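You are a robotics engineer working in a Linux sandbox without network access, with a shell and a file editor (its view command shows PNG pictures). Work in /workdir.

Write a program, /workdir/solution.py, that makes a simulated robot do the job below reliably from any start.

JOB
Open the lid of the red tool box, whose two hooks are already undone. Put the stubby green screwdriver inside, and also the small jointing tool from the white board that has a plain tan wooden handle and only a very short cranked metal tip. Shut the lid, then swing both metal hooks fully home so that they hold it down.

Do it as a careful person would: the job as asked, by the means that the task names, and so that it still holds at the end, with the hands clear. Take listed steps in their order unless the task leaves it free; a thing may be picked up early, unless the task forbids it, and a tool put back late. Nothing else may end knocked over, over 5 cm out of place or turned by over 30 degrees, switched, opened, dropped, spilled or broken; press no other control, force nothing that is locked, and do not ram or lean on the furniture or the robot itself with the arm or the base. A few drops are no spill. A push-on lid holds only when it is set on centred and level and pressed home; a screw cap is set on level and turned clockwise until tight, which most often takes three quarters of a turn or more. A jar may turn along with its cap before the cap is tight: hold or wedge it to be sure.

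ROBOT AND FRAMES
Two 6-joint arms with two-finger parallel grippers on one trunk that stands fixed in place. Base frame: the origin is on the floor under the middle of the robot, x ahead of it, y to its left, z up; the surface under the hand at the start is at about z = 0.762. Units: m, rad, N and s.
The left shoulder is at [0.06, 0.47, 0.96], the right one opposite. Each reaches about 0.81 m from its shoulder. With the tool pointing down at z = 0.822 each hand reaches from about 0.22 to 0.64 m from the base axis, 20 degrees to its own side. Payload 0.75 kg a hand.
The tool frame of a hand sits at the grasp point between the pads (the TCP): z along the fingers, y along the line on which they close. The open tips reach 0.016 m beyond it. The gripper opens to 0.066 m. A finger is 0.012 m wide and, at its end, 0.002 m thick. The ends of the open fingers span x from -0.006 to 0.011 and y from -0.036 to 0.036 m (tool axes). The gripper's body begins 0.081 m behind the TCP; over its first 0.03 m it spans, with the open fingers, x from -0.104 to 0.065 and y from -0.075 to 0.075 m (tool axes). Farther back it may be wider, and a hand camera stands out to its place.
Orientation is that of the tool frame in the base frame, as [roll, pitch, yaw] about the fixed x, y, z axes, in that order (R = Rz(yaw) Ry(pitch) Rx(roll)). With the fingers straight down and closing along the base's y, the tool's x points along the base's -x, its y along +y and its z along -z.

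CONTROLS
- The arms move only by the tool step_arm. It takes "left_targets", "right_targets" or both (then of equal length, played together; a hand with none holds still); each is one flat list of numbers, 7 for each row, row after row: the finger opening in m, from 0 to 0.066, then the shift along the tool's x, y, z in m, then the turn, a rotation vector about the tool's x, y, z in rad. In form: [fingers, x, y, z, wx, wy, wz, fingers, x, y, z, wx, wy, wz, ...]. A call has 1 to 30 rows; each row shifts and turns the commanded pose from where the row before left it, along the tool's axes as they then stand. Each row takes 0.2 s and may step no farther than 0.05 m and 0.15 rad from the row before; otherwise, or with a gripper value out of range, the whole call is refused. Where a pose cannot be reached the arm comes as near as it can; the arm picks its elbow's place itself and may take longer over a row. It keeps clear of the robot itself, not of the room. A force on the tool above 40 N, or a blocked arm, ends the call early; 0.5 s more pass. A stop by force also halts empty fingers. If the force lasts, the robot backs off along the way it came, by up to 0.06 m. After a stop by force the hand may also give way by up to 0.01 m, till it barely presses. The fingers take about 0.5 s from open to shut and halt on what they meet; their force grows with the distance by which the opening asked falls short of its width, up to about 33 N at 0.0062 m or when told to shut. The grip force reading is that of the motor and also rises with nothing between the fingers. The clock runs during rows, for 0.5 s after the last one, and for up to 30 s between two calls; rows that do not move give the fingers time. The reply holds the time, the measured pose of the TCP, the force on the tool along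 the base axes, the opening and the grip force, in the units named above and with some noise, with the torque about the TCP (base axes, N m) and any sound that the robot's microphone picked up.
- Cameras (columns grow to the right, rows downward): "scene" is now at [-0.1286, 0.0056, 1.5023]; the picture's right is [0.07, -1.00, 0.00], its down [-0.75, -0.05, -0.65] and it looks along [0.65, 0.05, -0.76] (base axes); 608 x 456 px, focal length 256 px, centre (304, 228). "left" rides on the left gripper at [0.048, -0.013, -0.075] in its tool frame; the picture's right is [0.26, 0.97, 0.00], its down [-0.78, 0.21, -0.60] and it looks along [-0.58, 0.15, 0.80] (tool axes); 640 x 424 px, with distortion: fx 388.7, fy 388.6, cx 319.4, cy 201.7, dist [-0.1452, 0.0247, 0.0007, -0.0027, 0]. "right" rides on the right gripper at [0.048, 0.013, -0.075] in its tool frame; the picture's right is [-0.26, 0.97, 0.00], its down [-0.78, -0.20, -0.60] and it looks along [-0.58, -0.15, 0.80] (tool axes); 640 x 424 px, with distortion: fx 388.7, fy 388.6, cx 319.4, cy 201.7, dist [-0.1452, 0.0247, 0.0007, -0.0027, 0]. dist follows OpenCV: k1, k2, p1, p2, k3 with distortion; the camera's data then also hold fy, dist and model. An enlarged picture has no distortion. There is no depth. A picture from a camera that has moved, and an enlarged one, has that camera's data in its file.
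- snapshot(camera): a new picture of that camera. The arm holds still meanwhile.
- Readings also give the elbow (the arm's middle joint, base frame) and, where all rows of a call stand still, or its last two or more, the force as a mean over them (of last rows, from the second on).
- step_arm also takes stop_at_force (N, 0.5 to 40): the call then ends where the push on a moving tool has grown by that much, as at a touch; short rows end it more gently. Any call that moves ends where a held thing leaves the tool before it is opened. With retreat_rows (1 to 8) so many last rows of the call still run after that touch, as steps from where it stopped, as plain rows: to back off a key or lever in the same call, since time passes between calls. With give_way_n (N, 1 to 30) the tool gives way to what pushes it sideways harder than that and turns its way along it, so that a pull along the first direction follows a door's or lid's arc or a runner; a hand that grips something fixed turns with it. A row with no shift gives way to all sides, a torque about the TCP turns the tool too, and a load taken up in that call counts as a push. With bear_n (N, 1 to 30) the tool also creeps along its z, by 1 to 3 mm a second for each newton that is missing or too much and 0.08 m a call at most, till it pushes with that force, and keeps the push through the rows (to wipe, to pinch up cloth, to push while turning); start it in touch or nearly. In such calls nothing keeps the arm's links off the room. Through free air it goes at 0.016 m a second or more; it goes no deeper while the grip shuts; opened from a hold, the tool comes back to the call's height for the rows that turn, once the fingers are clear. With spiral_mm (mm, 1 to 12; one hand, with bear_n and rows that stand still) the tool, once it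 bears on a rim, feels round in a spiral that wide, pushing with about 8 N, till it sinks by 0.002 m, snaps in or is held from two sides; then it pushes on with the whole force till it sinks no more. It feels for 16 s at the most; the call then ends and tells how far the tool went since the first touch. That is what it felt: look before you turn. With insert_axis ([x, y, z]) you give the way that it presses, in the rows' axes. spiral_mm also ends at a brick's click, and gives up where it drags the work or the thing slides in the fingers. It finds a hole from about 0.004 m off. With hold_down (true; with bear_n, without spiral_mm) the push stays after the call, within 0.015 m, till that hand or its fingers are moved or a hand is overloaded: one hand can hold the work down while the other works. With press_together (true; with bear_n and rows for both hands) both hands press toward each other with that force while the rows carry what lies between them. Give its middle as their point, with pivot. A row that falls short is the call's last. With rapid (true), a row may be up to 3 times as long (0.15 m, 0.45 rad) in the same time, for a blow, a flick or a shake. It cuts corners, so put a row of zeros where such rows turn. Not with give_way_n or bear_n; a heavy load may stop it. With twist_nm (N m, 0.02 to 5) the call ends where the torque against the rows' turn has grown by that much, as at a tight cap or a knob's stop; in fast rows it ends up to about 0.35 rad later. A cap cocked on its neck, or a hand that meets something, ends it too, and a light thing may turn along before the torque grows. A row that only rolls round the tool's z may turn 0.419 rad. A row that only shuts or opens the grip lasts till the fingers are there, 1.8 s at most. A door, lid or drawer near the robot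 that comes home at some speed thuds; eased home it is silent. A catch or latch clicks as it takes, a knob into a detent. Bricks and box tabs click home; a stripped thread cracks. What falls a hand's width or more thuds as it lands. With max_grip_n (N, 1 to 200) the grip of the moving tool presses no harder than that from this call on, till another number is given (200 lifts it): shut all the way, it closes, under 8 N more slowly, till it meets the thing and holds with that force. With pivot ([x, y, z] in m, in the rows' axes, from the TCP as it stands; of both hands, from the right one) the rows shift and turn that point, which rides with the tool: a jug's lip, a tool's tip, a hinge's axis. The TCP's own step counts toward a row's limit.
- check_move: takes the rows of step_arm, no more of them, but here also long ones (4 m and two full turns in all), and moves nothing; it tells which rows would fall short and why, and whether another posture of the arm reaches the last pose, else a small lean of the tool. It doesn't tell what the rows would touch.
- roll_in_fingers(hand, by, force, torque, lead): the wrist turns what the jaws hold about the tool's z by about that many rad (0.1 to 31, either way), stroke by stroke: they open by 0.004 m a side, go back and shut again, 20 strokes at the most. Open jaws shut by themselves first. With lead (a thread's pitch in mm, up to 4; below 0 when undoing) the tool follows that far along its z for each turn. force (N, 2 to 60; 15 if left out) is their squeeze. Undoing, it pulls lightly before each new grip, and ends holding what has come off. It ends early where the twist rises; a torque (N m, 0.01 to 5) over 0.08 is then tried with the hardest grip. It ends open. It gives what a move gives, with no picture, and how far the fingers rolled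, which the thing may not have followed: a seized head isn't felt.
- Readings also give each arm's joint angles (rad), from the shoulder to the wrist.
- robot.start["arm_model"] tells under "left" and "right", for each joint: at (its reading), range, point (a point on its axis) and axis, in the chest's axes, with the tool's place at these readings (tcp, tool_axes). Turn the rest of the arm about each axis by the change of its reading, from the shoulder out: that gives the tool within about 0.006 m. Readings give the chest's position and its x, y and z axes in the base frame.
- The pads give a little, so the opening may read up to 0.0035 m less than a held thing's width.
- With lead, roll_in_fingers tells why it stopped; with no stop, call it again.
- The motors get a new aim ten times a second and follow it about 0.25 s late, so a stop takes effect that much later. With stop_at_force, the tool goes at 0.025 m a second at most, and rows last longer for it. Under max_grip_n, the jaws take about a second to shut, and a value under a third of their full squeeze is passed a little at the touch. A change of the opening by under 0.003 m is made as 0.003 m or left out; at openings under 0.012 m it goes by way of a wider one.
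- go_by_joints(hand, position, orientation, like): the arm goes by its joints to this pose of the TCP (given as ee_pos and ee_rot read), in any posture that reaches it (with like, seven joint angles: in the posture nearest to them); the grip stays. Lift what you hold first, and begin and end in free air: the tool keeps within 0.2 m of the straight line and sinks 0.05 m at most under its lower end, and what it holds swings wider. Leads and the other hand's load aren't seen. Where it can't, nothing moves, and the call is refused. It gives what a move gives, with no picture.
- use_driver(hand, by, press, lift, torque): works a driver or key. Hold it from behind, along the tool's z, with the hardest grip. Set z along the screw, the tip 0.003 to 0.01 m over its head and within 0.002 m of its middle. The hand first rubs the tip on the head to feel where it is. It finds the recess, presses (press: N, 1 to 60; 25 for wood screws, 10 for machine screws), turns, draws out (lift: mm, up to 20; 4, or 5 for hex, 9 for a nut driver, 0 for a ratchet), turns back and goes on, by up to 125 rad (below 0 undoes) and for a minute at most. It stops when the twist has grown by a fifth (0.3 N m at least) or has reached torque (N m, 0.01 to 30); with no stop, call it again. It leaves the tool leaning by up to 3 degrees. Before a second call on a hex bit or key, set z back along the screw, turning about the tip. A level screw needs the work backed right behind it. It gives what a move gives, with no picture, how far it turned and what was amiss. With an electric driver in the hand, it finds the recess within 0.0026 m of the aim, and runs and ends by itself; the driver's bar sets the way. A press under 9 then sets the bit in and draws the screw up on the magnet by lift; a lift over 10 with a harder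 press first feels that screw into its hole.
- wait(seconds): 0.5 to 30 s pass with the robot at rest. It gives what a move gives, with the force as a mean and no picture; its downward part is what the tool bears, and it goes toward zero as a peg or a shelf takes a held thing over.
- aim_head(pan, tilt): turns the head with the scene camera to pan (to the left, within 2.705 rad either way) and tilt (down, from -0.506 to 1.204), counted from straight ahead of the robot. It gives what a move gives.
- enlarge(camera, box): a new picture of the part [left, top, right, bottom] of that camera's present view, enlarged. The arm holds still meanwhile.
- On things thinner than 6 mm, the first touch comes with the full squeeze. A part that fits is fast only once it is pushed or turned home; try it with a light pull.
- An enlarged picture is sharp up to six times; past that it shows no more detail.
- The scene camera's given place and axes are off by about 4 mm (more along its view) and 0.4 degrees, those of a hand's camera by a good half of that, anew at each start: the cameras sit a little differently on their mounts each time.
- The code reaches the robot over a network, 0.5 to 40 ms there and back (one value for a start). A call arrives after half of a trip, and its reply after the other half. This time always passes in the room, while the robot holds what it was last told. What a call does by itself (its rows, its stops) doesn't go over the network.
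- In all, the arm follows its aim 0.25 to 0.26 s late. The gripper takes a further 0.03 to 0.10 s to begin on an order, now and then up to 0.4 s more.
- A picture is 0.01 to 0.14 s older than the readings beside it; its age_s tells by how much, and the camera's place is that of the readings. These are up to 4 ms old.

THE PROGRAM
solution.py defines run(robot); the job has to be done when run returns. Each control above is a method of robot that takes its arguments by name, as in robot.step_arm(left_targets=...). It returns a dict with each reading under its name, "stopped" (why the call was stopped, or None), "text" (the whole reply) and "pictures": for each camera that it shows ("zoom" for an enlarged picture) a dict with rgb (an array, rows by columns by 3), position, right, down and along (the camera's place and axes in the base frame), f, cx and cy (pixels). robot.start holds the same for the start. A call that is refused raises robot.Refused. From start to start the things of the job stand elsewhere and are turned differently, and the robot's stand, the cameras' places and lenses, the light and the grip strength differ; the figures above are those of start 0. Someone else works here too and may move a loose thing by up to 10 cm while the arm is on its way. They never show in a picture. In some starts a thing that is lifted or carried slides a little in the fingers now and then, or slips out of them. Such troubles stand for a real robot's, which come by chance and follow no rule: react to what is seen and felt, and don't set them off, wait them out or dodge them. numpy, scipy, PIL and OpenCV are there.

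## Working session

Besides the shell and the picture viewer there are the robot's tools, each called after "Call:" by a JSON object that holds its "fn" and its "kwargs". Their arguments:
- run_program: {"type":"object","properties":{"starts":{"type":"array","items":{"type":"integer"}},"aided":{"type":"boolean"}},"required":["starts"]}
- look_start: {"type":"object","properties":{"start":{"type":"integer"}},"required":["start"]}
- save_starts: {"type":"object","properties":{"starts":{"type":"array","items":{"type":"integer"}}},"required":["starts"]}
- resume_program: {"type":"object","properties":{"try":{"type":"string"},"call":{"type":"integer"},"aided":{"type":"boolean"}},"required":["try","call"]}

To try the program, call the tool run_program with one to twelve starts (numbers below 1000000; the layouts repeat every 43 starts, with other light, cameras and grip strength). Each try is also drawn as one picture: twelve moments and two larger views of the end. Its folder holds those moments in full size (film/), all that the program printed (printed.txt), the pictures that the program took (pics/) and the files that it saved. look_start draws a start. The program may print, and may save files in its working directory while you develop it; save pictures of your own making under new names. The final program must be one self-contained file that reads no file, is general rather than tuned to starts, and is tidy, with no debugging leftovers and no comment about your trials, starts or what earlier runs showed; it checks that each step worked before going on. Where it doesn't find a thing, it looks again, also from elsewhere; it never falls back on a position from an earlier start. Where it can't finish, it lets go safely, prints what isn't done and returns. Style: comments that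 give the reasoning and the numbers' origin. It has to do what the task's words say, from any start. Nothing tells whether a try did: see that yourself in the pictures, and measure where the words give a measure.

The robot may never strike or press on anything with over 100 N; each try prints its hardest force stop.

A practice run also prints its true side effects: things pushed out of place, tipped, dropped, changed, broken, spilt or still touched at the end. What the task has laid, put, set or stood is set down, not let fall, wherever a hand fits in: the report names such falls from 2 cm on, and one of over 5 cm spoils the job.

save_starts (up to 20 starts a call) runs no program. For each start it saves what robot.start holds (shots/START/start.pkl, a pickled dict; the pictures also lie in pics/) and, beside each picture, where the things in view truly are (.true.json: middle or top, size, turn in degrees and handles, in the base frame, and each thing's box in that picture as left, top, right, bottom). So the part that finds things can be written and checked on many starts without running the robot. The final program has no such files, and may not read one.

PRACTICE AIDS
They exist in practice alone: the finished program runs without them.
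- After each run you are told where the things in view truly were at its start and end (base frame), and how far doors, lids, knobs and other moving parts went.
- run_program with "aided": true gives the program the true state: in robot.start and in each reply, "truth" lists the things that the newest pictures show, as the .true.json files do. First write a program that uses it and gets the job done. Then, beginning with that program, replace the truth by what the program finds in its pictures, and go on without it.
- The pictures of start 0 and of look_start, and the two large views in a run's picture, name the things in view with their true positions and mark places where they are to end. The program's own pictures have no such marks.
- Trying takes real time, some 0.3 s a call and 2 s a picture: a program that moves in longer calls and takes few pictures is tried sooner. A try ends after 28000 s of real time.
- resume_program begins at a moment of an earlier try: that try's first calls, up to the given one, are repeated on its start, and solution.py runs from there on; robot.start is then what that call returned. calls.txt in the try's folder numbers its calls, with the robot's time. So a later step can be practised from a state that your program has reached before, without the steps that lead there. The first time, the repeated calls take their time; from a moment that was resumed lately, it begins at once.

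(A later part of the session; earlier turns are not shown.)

```bash
cd /workdir; ls -la . dev src runs | head -120; cat src/a_geom.py
```

```text
.:
total 52
drwxr-xr-x  9 agent agent 4096 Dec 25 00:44 .
drwxr-xr-x 22 root  root  4096 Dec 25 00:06 ..
drwxr-xr-x  2 agent agent 4096 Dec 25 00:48 dev
-rw-r--r--  1 agent agent  660 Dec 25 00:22 mont.py
drwxr-xr-x  2 agent agent 4096 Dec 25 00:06 pics
drwxr-xr-x 11 agent agent 4096 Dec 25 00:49 runs
drwxr-xr-x 45 agent agent 4096 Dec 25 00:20 shots
-rw-r--r--  1 agent agent 5843 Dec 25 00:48 solution.py
drwxr-xr-x  2 agent agent 4096 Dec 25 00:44 src
drwxr-xr-x  3 agent agent 4096 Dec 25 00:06 start0
-rw-r--r--  1 agent agent  779 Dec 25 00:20 tab.py
drwxr-xr-x  2 agent agent 4096 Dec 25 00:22 view

dev:
total 92
drwxr-xr-x 2 agent agent  4096 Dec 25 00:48 .
drwxr-xr-x 9 agent agent  4096 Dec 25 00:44 ..
-rw-r--r-- 1 agent agent  4548 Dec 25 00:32 base.py
-rw-r--r-- 1 agent agent  1367 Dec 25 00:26 e1.py
-rw-r--r-- 1 agent agent  1474 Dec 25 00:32 e2.py
-rw-r--r-- 1 agent agent  1295 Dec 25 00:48 e3.py
-rw-r--r-- 1 agent agent 42001 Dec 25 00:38 err.pkl
-rw-r--r-- 1 agent agent  1536 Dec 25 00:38 err1.py
-rw-r--r-- 1 agent agent  2710 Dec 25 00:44 feas.py
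-rw-r--r-- 1 agent agent  4948 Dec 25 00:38 fit0.py
-rw-r--r-- 1 agent agent  2883 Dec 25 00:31 util.py

runs:
total 44
drwxr-xr-x 11 agent agent 4096 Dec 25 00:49 .
drwxr-xr-x  9 agent agent 4096 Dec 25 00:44 ..
drwxr-xr-x  3 agent agent 4096 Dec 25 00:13 002_start1
drwxr-xr-x  4 agent agent 4096 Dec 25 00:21 005_start2
drwxr-xr-x  4 agent agent 4096 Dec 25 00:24 006_start2
drwxr-xr-x  4 agent agent 4096 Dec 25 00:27 007_start8
drwxr-xr-x  4 agent agent 4096 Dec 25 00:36 008_start13
drwxr-xr-x  4 agent agent 4096 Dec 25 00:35 008_start6
drwxr-xr-x  4 agent agent 4096 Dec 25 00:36 008_start8
drwxr-xr-x  4 agent agent 4096 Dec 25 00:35 008_start9
drwxr-xr-x  4 agent agent 4096 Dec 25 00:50 009_start25

src:
total 20
drwxr-xr-x 2 agent agent 4096 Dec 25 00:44 .
drwxr-xr-x 9 agent agent 4096 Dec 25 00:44 ..
-rw-r--r-- 1 agent agent 9504 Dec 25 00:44 a_geom.py
import itertools

import cv2
import numpy as np
from scipy.ndimage import maximum_filter1d
from scipy.spatial.transform import Rotation

# ---------------------------------------------------------------- measures (m, rad)
TABLE = 0.762                      # height of the bench top, as given
# The tool box in its own frame: origin under its middle, x toward the hooks, y along the
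# hinge, z up.  Measured on enlarged pictures.
HALF_W, HALF_L = 0.095, 0.2
RIM, LID_TOP, WALL = 0.12, 0.162, 0.003
HINGE = np.array([-0.097, 0, RIM])
LID_OPEN = np.radians(105)         # the lid rests on its stop here
BAR_Z, BAR_HALF, BAR_R = 0.194, 0.06, 0.006            # the lid's handle
HOOK_Y, HOOK_Z = 0.11, 0.092       # the hooks' pivots; a hook stands upright when home
PIN_Z = 0.139
TIN_R, TIN_TOP = 0.074, 0.923      # the paint tin
BOARD_TOP = 0.778                  # the white board

# The arm's links, from the lengths between the axes in the robot's arm model.
UPPER, FORE, HAND, CRANK = 0.3058, 0.3, 0.2, 0.1959
OPEN = 0.066
X, Y, Z = np.eye(3)
LEFT, RIGHT = -1, 1                # the arms mirror each other, so a side is also a sign
NAME = {LEFT: "left", RIGHT: "right"}


class Trouble(Exception):
    """A step that can't be finished."""


# ---------------------------------------------------------------- poses: 4x4, also in stacks
def unit(v):
    v = np.asarray(v, float)
    return v / np.linalg.norm(v, axis=-1, keepdims=True)


def shift(p):
    p = np.asarray(p, float)
    T = np.zeros(p.shape[:-1] + (4, 4)) + np.eye(4)
    T[..., :3, 3] = p
    return T


def turn(axis, angle):
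    """Rotation about the x, y or z axis (0, 1, 2)."""
    angle = np.asarray(angle, float)
    T = np.zeros(angle.shape + (4, 4)) + np.eye(4)
    i, j = (axis + 1) % 3, (axis + 2) % 3
    T[..., i, i] = T[..., j, j] = np.cos(angle)
    T[..., j, i] = np.sin(angle)
    T[..., i, j] = -np.sin(angle)
    return T


def slide(axis, length):
    return shift(np.asarray(length, float)[..., None] * np.eye(3)[axis])


def nudge(v):
    """Pose from a shift and a rotation vector."""
    T = shift(v[:3])
    T[:3, :3] = Rotation.from_rotvec(v[3:]).as_matrix()
    return T


def twist(T):
    """Shift and rotation vector of a pose."""
    return np.r_[T[:3, 3], Rotation.from_matrix(T[:3, :3]).as_rotvec()]


def inv(T):
    return np.linalg.inv(T)


def place(T, points):
    """Points (n, 3) of a frame, carried by its pose or stack of poses."""
    return np.asarray(points, float) @ np.swapaxes(T[..., :3, :3], -1, -2) + T[..., None, :3, 3]


def grid(*axes):
    """All combinations of the values, one array for each axis."""
    return [a.ravel() for a in np.meshgrid(*axes, indexing="ij")]


def degrees(first, last, step):
    return np.radians(np.arange(first, last + step / 2, step))


def lid_pose(angle):
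    """Carries what belongs to the shut lid to this opening angle, in the box frame."""
    return shift(HINGE) @ turn(1, -np.asarray(angle)) @ shift(-HINGE)


def hook_pose(end, angle):
    """Frame of the hook at the box's +y or -y end: z along its arm, x out of the face."""
    return shift([HALF_W, end * HOOK_Y, HOOK_Z]) @ turn(0, -end * np.asarray(angle))


# ---------------------------------------------------------------- the arms' kinematics
def shoulder(side):
    return np.array([0.06, -0.47 * side, 0.96])


def links(side, q):
    """Poses of the elbow, the wrist and the tool for joint angles (..., 6)."""
    q = np.moveaxis(np.asarray(q, float), -1, 0)
    elbow = shift(shoulder(side)) @ turn(2, side * q[0]) @ turn(1, q[1] + CRANK) @ slide(2, UPPER)
    wrist = elbow @ turn(1, q[2] - CRANK) @ slide(2, FORE)
    tool = wrist @ turn(2, side * q[3]) @ turn(1, q[4]) @ turn(2, side * q[5]) @ slide(2, HAND)
    return elbow, wrist, tool


def tool_pose(side, q):
    return links(side, q)[2]


def joints(side, T):
    """Joint angles (elbow up, wrist bent forward) for tool poses, and the reach to spare.

    The reach to spare is in metres; what the joints have left to their limits is counted
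    in at 0.05 m a radian.  Below zero a pose is not used: a stretched arm reads its own
    friction as a large force, and a straight wrist turns wildly.
    """
    v = T[..., :3, 3] - HAND * T[..., :3, 2] - shoulder(side)
    far = np.linalg.norm(v, axis=-1)
    d = np.clip(far, 0.05, UPPER + FORE - 1e-6)
    heading = np.arctan2(v[..., 1], v[..., 0])
    lean = (np.arctan2(np.hypot(v[..., 0], v[..., 1]), v[..., 2])
            - np.arccos((UPPER ** 2 + d ** 2 - FORE ** 2) / (2 * UPPER * d)))
    bend = np.arccos((d ** 2 - UPPER ** 2 - FORE ** 2) / (2 * UPPER * FORE))
    M = turn(1, -lean - bend) @ turn(2, -heading) @ T
    q = np.stack([side * heading, lean - CRANK, bend + CRANK,
                  side * np.arctan2(M[..., 1, 2], M[..., 0, 2]),
                  np.arccos(np.clip(M[..., 2, 2], -1, 1)),
                  side * np.arctan2(M[..., 2, 1], -M[..., 2, 0])], -1)
    room = np.minimum(q - [-1.5, -1.3, -1, -2.3, 0.2, -2.93], [2.3, 1.17, 2.7, 2.3, 2.1, 2.93] - q)
    return q, np.minimum(0.597 - far, 0.05 * room.min(-1))


# ---------------------------------------------------------------- keeping clear
def finger_size(z):
    """Thickness and x span of a finger at tool z: a pyramid, as the pictures show it."""
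    back = np.minimum(0.016 - z, 0.058)
    return 0.002 + 0.46 * back, -0.003 - 0.32 * back, 0.009 + 0.36 * back


def hand_balls(opening):
    """The gripper as balls (x, y, z, radius), the body's with 4 mm to spare."""
    balls = []
    for z in (0.015, 0.009, 0.001, -0.009, -0.021, -0.035, -0.05, -0.068):
        thick, x0, x1 = finger_size(z)
        r = thick / 2
        balls += [(x, s * (opening / 2 + r), z, r)
                  for x in np.linspace(x0 + 0.8 * r, x1 - 0.8 * r, 3) for s in (-1, 1)]
    balls += [(x, y, -0.097, 0.021)                                   # the rail
              for x in (-0.026, 0, 0.026) for y in np.linspace(-0.064, 0.064, 7)]
    balls += [(0.05, y, -0.08, 0.02) for y in (-0.012, 0.012)]        # the hand camera
    balls += [(x, y, z, 0.022)                                        # the bracket opposite
              for x, z in ((-0.05, -0.115), (-0.07, -0.115), (-0.092, -0.1))
              for y in (-0.01, 0.01)]
    balls += [(0, 0, z, 0.043) for z in (-0.14, -0.17, -0.2)]         # the wrist
    return np.array(balls)


def arm_balls(side, q, opening, load=None):
    """Centres (..., n, 3) and radii (n) of balls that cover an arm and what it holds."""
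    elbow, wrist, tool = links(side, q)
    hand = hand_balls(opening) if load is None else np.r_[hand_balls(opening), load]
    along = np.outer(np.linspace(0, -0.26, 7), Z)
    centres = [place(tool, hand[:, :3]), place(wrist, along), place(elbow, along[:5])]
    return (np.concatenate(centres, -2),
            np.r_[hand[:, 3], [0.047] * 7, 0.068, [0.055] * 4])


def block(T, low, high):
    """A solid cuboid between two corners in the frame T."""
    low, high = np.asarray(low, float), np.asarray(high, float)
    return inv(T @ shift((low + high) / 2)), np.abs(high - low) / 2


def tray(T, z0, z1, plate):
    """Four walls of the box's outline from z0 to z1 and a plate at the height given."""
    w, l = HALF_W, HALF_L
    return ([block(T, (s * w, -l, z0), (s * (w - WALL), l, z1)) for s in (-1, 1)]
            + [block(T, (-w, s * l, z0), (w, s * (l - WALL), z1)) for s in (-1, 1)]
            + [block(T, (-w, -l, plate), (w, l, plate + WALL))])


def box_solids(box, angle, handle=True, hooks=True):
    lid = box @ lid_pose(angle)
    solids = tray(box, 0, RIM, 0) + tray(lid, RIM, LID_TOP, LID_TOP - WALL)
    if handle:
        solids.append(block(lid, (-BAR_R, -BAR_HALF - BAR_R, LID_TOP),
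                            (BAR_R, BAR_HALF + BAR_R, BAR_Z + BAR_R)))
    if hooks:
        solids += [block(box, (HALF_W, s * 0.095, 0.075), (HALF_W + 0.026, s * 0.175, RIM + 0.02))
                   for s in (-1, 1)]
    return solids


def room_solids(tin):
    """The bench, the robot's own deck, and the tin as an eight-sided pillar."""
    solids = [block(np.eye(4), (0, -2, 0), (2, 2, TABLE)),
              block(np.eye(4), (-1, -0.6, 0), (0.185, 0.6, 0.84))]
    if tin is not None:
        solids += [block(shift([*tin, 0]) @ turn(2, a), (-TIN_R - 0.004, -0.033, 0),
                         (TIN_R + 0.004, 0.033, TIN_TOP)) for a in degrees(0, 135, 45)]
    return solids


def clearance(centres, radii, solids):
    """The narrowest gap between each set of balls and the solids; below zero they meet."""
    gap = np.full(centres.shape[:-2], 1.0)
    for into, half in solids:
        d = np.abs(centres @ into[:3, :3].T + into[:3, 3]) - half
        outside = np.linalg.norm(np.maximum(d, 0), axis=-1)
        gap = np.minimum(gap, (outside + np.minimum(d.max(-1), 0) - radii).min(-1))
    return gap


def rate(side, paths, openings, scenes, load=None, enough=0.012):
    """Room that each of many tool paths (n, steps, 4, 4) has, in reach and from solids.

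    openings and scenes hold the finger opening and the solids for each step.
    """
    q, spare = joints(side, paths)
    room = np.minimum(0.5 * spare.min(1), enough)
    room[np.abs(np.diff(q, axis=1)).max((1, 2), initial=0) > 1.2] = -1
    for step, (opening, solids) in enumerate(zip(openings, scenes)):
        alive = np.flatnonzero(room > 0)
        if len(alive):
            balls = arm_balls(side, q[alive, step], opening, load)
            room[alive] = np.minimum(room[alive], clearance(*balls, solids))
    return room
```

```bash
cd /workdir; cat dev/base.py; cat dev/util.py; cat dev/fit0.py
```

```text
import numpy as np, cv2, pickle, time
from scipy.spatial.transform import Rotation as Rot
np.set_printoptions(precision=4,suppress=True,linewidth=160)
UP=np.array([0,0,1.])
def unit(v):
    v=np.asarray(v,float); return v/np.linalg.norm(v)
def rot(w): return Rot.from_rotvec(w).as_matrix()
def rotvec(R): return Rot.from_matrix(R).as_rotvec()
def frame(z,y):
    z=unit(z); y=unit(y-z*(np.asarray(y)@z)); return np.column_stack([np.cross(y,z),y,z])
D=np.diag([-1.,1,-1])
class Kin:
    def __init__(s,m,chest):
        J=[0,1,3,4,5,6]
        s.at=np.array(m['at'])[J]; s.rng=np.array(m['range'])[J]; s.pt=np.array(m['point'])[J]+chest
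        s.ax=np.array([unit(m['axis'][j]) for j in J]); s.tcp=np.array(m['tcp'])+chest; s.R=Rot.from_matrix(np.array(m['tool_axes']).T).as_matrix()
    def fk(s,q):
        R=np.eye(3);t=np.zeros(3);P=[];A=[]
        for i in range(6):
            P.append(R@s.pt[i]+t);A.append(R@s.ax[i])
            r=rot(s.ax[i]*(q[i]-s.at[i])); t=t+R@(s.pt[i]-r@s.pt[i]); R=R@r
        return R@s.tcp+t,R@s.R,np.array(P),np.array(A)
class Arm:
    def __init__(s,robot,h,log):
        s.robot=robot;s.h=h;s.r=robot.start;s.p,s.R=s.meas();s.g=s.r[h+'_grip_width'];s.g=min(s.g,0.066);s.log=log
    def meas(s): return np.array(s.r[s.h+'_ee_pos']),Rot.from_euler('xyz',s.r[s.h+'_ee_rot']).as_matrix()
    def path(s,poses,g=None,step=0.035,turn=0.12,**kw):
        if g is not None:s.g=g
        rows=[];p,R=s.p,s.R
        for p1,R1 in poses:
            w=rotvec(R.T@R1);n=max(1,int(np.ceil(max(np.linalg.norm(p1-p)/step,np.linalg.norm(w)/turn))))
            d=(p1-p)/n
            for i in range(n):
                rows.append([s.g,*(R.T@d),*(w/n)]);R=R@rot(w/n)
            p=np.array(p1)
        for i in range(0,len(rows),30):
            s.r=s.robot.step_arm(**{s.h+'_targets':[float(x) for r in rows[i:i+30] for x in r]},**kw)
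            if s.r['stopped']:
                print('STOP',s.h,s.r['stopped']); s.p,s.R=s.meas(); return False
        s.p,s.R=p,R
        return True
    def go(s,p,R=None,**kw): return s.path([(np.array(p,float),s.R if R is None else R)],**kw)
    def grip(s,g,**kw):
        s.g=g; s.r=s.robot.step_arm(**{s.h+'_targets':[g,0,0,0,0,0,0]},**kw)
    def show(s,tag=''):
        p,R=s.meas(); h=s.h
        print(tag,h,'p',p,'err',(p-s.p)*1000,'rerr',np.degrees(rotvec(R@s.R.T)).round(1),'F',s.r[h+'_force'],'w',s.r[h+'_grip_width'],'q',s.r[h+'_joint angles'],[ (k,v) for k,v in s.r.items() if 'sound' in k or 'hear' in k])
    def snap(s,tag,cam=None):
        r=s.robot.snapshot(camera=cam or s.h)
        s.log.append(dict(tag=tag,cam=cam or s.h,hand=s.h,pic=r['pictures'][cam or s.h],read={k:v for k,v in s.r.items() if k not in('pictures',)},truth=r.get('truth')))
        return r
def truth(r): return {t['name']:t for t in r['truth']}
def boxframe(T):
    l=T['tool box lid'];c=np.array(T['tool box']['centre']);f=np.array(c)-l['pivot'];f[2]=0;f=unit(f);return c,f,np.cross(UP,f)
def zoom_at(robot,p,X,h,cam='scene'):
    d=np.array(X)-p['position']; z=d@p['along']
    u,v=p['cx']+p['f']*(d@p['right'])/z, p['cy']+p['f']*(d@p['down'])/z
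    H,W=p['rgb'].shape[:2];w=h*W/H
    u=np.clip(u,w,W-w);v=np.clip(v,h,H-h)
    return robot.enlarge(camera=cam,box=[int(u-w),int(v-h),int(u+w),int(v+h)])
LA,LB,LC,OFF=0.3058,0.3,0.2,0.1959
def ik(h,p,R):
    m=1 if h=='right' else -1;S=np.array([0.06,-0.47*m,0.96]);W=p-LC*R[:,2];v=W-S;d=np.linalg.norm(v)
    psi=np.arctan2(v[1],v[0]);r=np.hypot(v[0],v[1])
    if d>LA+LB:return None,d
    a=np.arctan2(r,v[2])-np.arccos((LA*LA+d*d-LB*LB)/(2*LA*d));g=np.pi-np.arccos((LA*LA+LB*LB-d*d)/(2*LA*LB))
    F=rot(UP*psi)@rot([0,a+g,0]);M=F.T@R
    q5=np.arctan2(M[1,2],M[0,2]);q6=np.arccos(np.clip(M[2,2],-1,1));q7=np.arctan2(M[2,1],-M[2,0])
    return np.array([m*psi,a-OFF,g+OFF,m*q5,q6,m*q7]),d
def fk(h,q):
    m=1 if h=='right' else -1;S=np.array([0.06,-0.47*m,0.96])
    A=rot(UP*m*q[0])@rot([0,q[1]+OFF,0]);E=S+LA*A[:,2];F=A@rot([0,q[2]-OFF,0]);W=E+LB*F[:,2]
    R=F@rot(UP*m*q[3])@rot([0,q[4],0])@rot(UP*m*q[5]);return W+LC*R[:,2],R
def okq(q,d): return q is not None and d<0.575 and q[1]<1.15 and abs(q[3])<2.2 and 0.35<q[4]<2.05 and abs(q[5])<2.8
def jgo(A,p,R,**kw):
    q0=ik(A.h,A.p,A.R)[0];q1=ik(A.h,p,R)[0];n=int(np.abs(q1-q0).max()/0.07)+1
    return A.path([fk(A.h,q0+(q1-q0)*t) for t in np.linspace(0,1,n+1)[1:-1]]+[(p,R)],step=0.045,turn=0.14,**kw)
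def camtool(h):
    m=1 if h=='right' else -1
    return np.array([0.0477,0.0126*m,-0.0752]),np.array([[-0.2555*m,0.9668,0],[-0.7755,-0.205*m,-0.597],[-0.5775,-0.1525*m,0.802]]).T
import json,pickle,cv2,numpy as np
from base import *
def loadpic(path):
    p=json.load(open(path.replace('.png','.json')))
    for k in('position','right','down','along','dist'):
        if k in p:p[k]=np.array(p[k],float)
    p['rgb']=cv2.imread(path)[...,::-1].copy();return p
def start_truth(s):
    th={}
    for c in ['scene','left','right']:
        for t in json.load(open(f'/workdir/shots/{s%43}/pics/000_{c}.true.json'))['things']: th[t['name']]=t
    return th
def true_box(s):
    T=start_truth(s);c=np.array(T['tool box']['centre']);yaw=np.radians(T['tool box']['yaw'])
    l=T['tool box lid'];f1=np.array([np.sin(yaw),-np.cos(yaw),0]);f2=c-l['pivot'];f2[2]=0;f2=unit(f2);a=np.array(l['axis']);f3=unit(np.cross(UP,a))
    f=unit(f1+f3+0.7*f2);assert f1@f2>0.99 and f1@f3>0.99,(f1,f2,f3)
    return np.array([c[0],c[1],0.762]),np.column_stack([f,np.cross(UP,f),UP])
def project(p,X,C=None,R=None):
    C=p['position'] if C is None else C
    R=np.column_stack([p['right'],p['down'],p['along']]) if R is None else R
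    d=(np.asarray(X)-C)@R;x=d[...,0]/d[...,2];y=d[...,1]/d[...,2]
    if 'dist' in p:
        k1,k2,p1,p2,_=p['dist'];r=x*x+y*y;k=1+k1*r+k2*r*r
        x,y=x*k+2*p1*x*y+p2*(r+2*x*x),y*k+p1*(r+2*y*y)+2*p2*x*y
    return np.stack([p['cx']+p['f']*x,p['cy']+p.get('fy',p['f'])*y],-1)
def rectify(p,o,a,b,la,lb,res,C=None,R=None):
    A,B=np.meshgrid(np.arange(la[0],la[1],res),np.arange(lb[0],lb[1],res))
    uv=project(p,o+A[...,None]*a+B[...,None]*b,C,R).astype(np.float32)-0.5
    return cv2.remap(p['rgb'],uv[...,0],uv[...,1],cv2.INTER_CUBIC)
def box_edges(h=0.162):
    E=[]
    for z in(0,h):
        for s in(-1,1):
            E.append(([s*.095,-.2,z],[s*.095,.2,z]));E.append(([-.095,s*.2,z],[.095,s*.2,z]))
    for a in(-1,1):
        for b in(-1,1):E.append(([a*.095,b*.2,0],[a*.095,b*.2,h]))
    E+=[([0,-.055,.194],[0,.055,.194]),([0,-.055,h],[0,-.055,.194]),([0,.055,h],[0,.055,.194])]
    return np.array(E)
def draw(im,p,segs,col=(0,255,0),C=None,R=None):
    C_=p['position'] if C is None else C;R_=np.column_stack([p['right'],p['down'],p['along']]) if R is None else R
    for a,b in segs:
        X=np.linspace(a,b,60);d=(X-C_)@R_;ok=(d[:,2]>0.02)&(np.hypot(d[:,0],d[:,1])<1.4*d[:,2])
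        uv=project(p,X,C,R)[ok]
        if len(uv)>1:cv2.polylines(im,[((uv-0.5)*16).astype(np.int32)],False,col,1,cv2.LINE_AA,4)
def montage(ims,cols,out='/workdir/view/a.png',sc=1):
    H=max(i.shape[0] for i in ims);W=max(i.shape[1] for i in ims);rows=(len(ims)+cols-1)//cols
    M=np.zeros((rows*H,cols*W,3),np.uint8)
    for k,i in enumerate(ims): M[k//cols*H:k//cols*H+i.shape[0],k%cols*W:k%cols*W+i.shape[1]]=i
    if sc!=1:M=cv2.resize(M,None,fx=sc,fy=sc,interpolation=cv2.INTER_AREA)
    cv2.imwrite(out,M[...,::-1])
def label(im,t):
    cv2.putText(im,str(t),(5,18),0,0.55,(0,0,0),3);cv2.putText(im,str(t),(5,18),0,0.55,(255,255,0),1);return im
from util import *
def camR(p): return np.column_stack([p['right'],p['down'],p['along']])
def ray(p,uv):
    x=(uv[...,0]-p['cx'])/p['f'];y=(uv[...,1]-p['cy'])/p.get('fy',p['f']);return x,y
def finger_mask(p,h,g):
    cp,cR=camtool(h);m=np.zeros(p['rgb'].shape[:2],np.uint8)
    for s in(-1,1):
        pts=[]
        for z,x0,x1,t in((0.018,-0.005,0.011,0.003),(-0.04,-0.024,0.034,0.03)):
            for x in(x0,x1):
                for y in(-0.001,t):pts.append([x,s*(g/2+y),z])
        pts=np.array(pts);X=np.concatenate([np.linspace(a,b,25) for a in pts for b in pts]);d=(X-cp)@cR
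        ok=(d[:,2]>0.003)&(np.hypot(d[:,0],d[:,1])<2.2*d[:,2])
        cv2.fillConvexPoly(m,cv2.convexHull(project(p,X[ok],cp,cR).astype(np.int32)),1)
    return cv2.dilate(m,np.ones((15,15),np.uint8))
def cuboid_samples(lo,hi,eye,r=0.004,step=0.004):
    P=[];T=[];O=[];K=[]
    for a in range(3):
        b,c=(a+1)%3,(a+2)%3
        for sb in(0,1):
            for sc in(0,1):
                nb=np.eye(3)[b]*(2*sb-1);nc=np.eye(3)[c]*(2*sc-1);q=np.zeros(3);q[b]=(lo,hi)[sb][b];q[c]=(lo,hi)[sc][c]
                vb,vc=(eye-q)@nb>0,(eye-q)@nc>0
                if not(vb or vc):continue
                v=eye-q;v[a]=0;v=unit(v);n=unit(nb+nc) if vb and vc else unit(np.cross(np.eye(3)[a],v));n*=np.sign(n@(nb+nc))
                t=np.arange(lo[a]+0.008,hi[a]-0.008,step);Q=np.tile(q-r*(nb+nc)+r*n,(len(t),1));Q[:,a]=t
                P.append(Q);T.append(np.tile(np.eye(3)[a],(len(t),1)));O.append(np.tile(n*(not(vb and vc)),(len(t),1)));K+=[a*4+sb*2+sc]*len(t)
    return np.concatenate(P),np.concatenate(T),np.concatenate(O),np.array(K)
def fit(p,c,B,mask,pivot,sig,rng,reach=60):
    im=cv2.GaussianBlur(np.sqrt(p['rgb'].astype(np.float32)+4),(0,0),1.0);H,W=mask.shape
    C,R=p['position'].copy(),camR(p);dl=np.zeros(6)
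    def cam(dl): r=rot(dl[3:]);return pivot+r@(C-pivot)+dl[:3],r@R
    for it,rch in enumerate((reach,12,5,3)):
        C1,R1=cam(dl);P,T,O,K=cuboid_samples(np.array([-.095,-.2,0]),np.array([.095,.2,.162]),B.T@(C1-c))
        P=P@B.T+c;T=T@B.T;O=O@B.T;d=(P-C1)@R1;ok=(d[:,2]>0.03)&(np.hypot(d[:,0],d[:,1])<1.3*d[:,2]);P,T,O,K=P[ok],T[ok],O[ok],K[ok]
        uv=project(p,P,C1,R1);t=project(p,P+T*1e-4,C1,R1)-uv;t/=np.linalg.norm(t,axis=1)[:,None];n=np.stack([t[:,1],-t[:,0]],1)
        J=np.stack([((project(p,P,*cam(dl+np.eye(6)[k]*1e-5))-uv)*n).sum(1)/1e-5 for k in range(6)],1)
        k=np.arange(-rch-2,rch+2.1,1);g=(uv[:,None]+n[:,None]*k[None,:,None]-0.5).astype(np.float32)
        pr=sum(cv2.remap(im,g[...,0]+np.float32(a*t[:,:1]),g[...,1]+np.float32(a*t[:,1:]),cv2.INTER_LINEAR) for a in(-2,0,2))/3
        bad=cv2.remap(mask.astype(np.float32),g[...,0],g[...,1],cv2.INTER_LINEAR,borderValue=1)>0;bad=bad[:,4:]|bad[:,:-4]
        S=np.linalg.norm(pr[:,3:-1]-pr[:,1:-3],axis=2);S=S/(S+1.0);S[bad]=0.25
        if it==0:
            from scipy.ndimage import maximum_filter1d
            pop=rng.normal(size=(20000,6))*sig
            for w,sc in((9,0.3),(7,0.2),(5,0.1),(3,0.05),(3,0.03),(1,0.02)):
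                Sw=np.pad(maximum_filter1d(S,w,axis=1),((0,0),(1,1)),constant_values=0.25)
                idx=np.clip(np.rint(pop@J.T).astype(int)+rch+1,0,2*rch+2);s=Sw[np.arange(len(P)),idx].sum(1)-1.0*((pop/sig)**2).sum(1)
                top=pop[np.argsort(-s)[:40]];pop=np.concatenate([top,np.repeat(top,100,0)+rng.normal(size=(4000,6))*sig*sc])
            dl=dl+top[0];continue
        j=np.argmax(S-0.1*(np.arange(-rch,rch+1)/rch)**2,1);i=np.arange(len(P));good=(j>0)&(j<2*rch)&(S[i,j]>0.35)&~bad.any(1);j=np.clip(j,1,2*rch-1)
        a,b,cc=S[i,j-1],S[i,j],S[i,j+1];e=j-rch+np.clip(0.5*(a-cc)/(a-2*b+cc-1e-9),-1,1);x=np.zeros(6)
        for m in range(10):
            w=good/(1+((e-J@x)/max(1.0,rch*0.5*0.7**m))**2)**2/9
            A=J.T@(w[:,None]*J)+np.diag(1/sig**2);x=np.linalg.solve(A,J.T@(w*e)-dl/sig**2)
        dl=dl+x
    return dl,cam(dl),np.linalg.inv(A),(w*9>0.3).sum(),(~bad.any(1)).sum()
if __name__=='__main__':
    rng=np.random.default_rng(0);out=[];ims=[]
    for s in(8,6,9,13):
        log=pickle.load(open(f'../runs/008_start{s}/log.pkl','rb'));c,B=true_box(s)
        for e in log:
            if e['tag']!='view':continue
            h=e['hand'];p=e['pic'];r=e['read'];tcp=np.array(r[h+'_ee_pos']);mask=finger_mask(p,h,0.066)
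            dl,(C,R),cov,ni,nv=fit(p,c,B,mask,tcp,np.array([.006]*3+[.045]*3),rng)
            q=np.array(r[h+'_joint angles'])[[0,1,3,4,5,6]]
            print(s,h[0],'dp',(dl[:3]*1000).round(1),'dr',np.degrees(dl[3:]).round(1),'sd',(np.sqrt(np.diag(cov))[:3]*1000).round(1),ni,nv,q.round(1))
            out.append((s,h,q,tcp,Rot.from_euler('xyz',r[h+'_ee_rot']).as_matrix(),dl,cov,ni,nv,r[h+'_force'],r[h+'_torque']))
            im=p['rgb'].copy();im[cv2.morphologyEx(mask,cv2.MORPH_GRADIENT,np.ones((2,2)))>0]=(0,255,255);draw(im,p,box_edges()@B.T+c,C=C,R=R);ims.append(label(im,f'{s} {h}'))
    pickle.dump(out,open('err.pkl','wb'));montage(ims[:28],7,sc=0.43)
```

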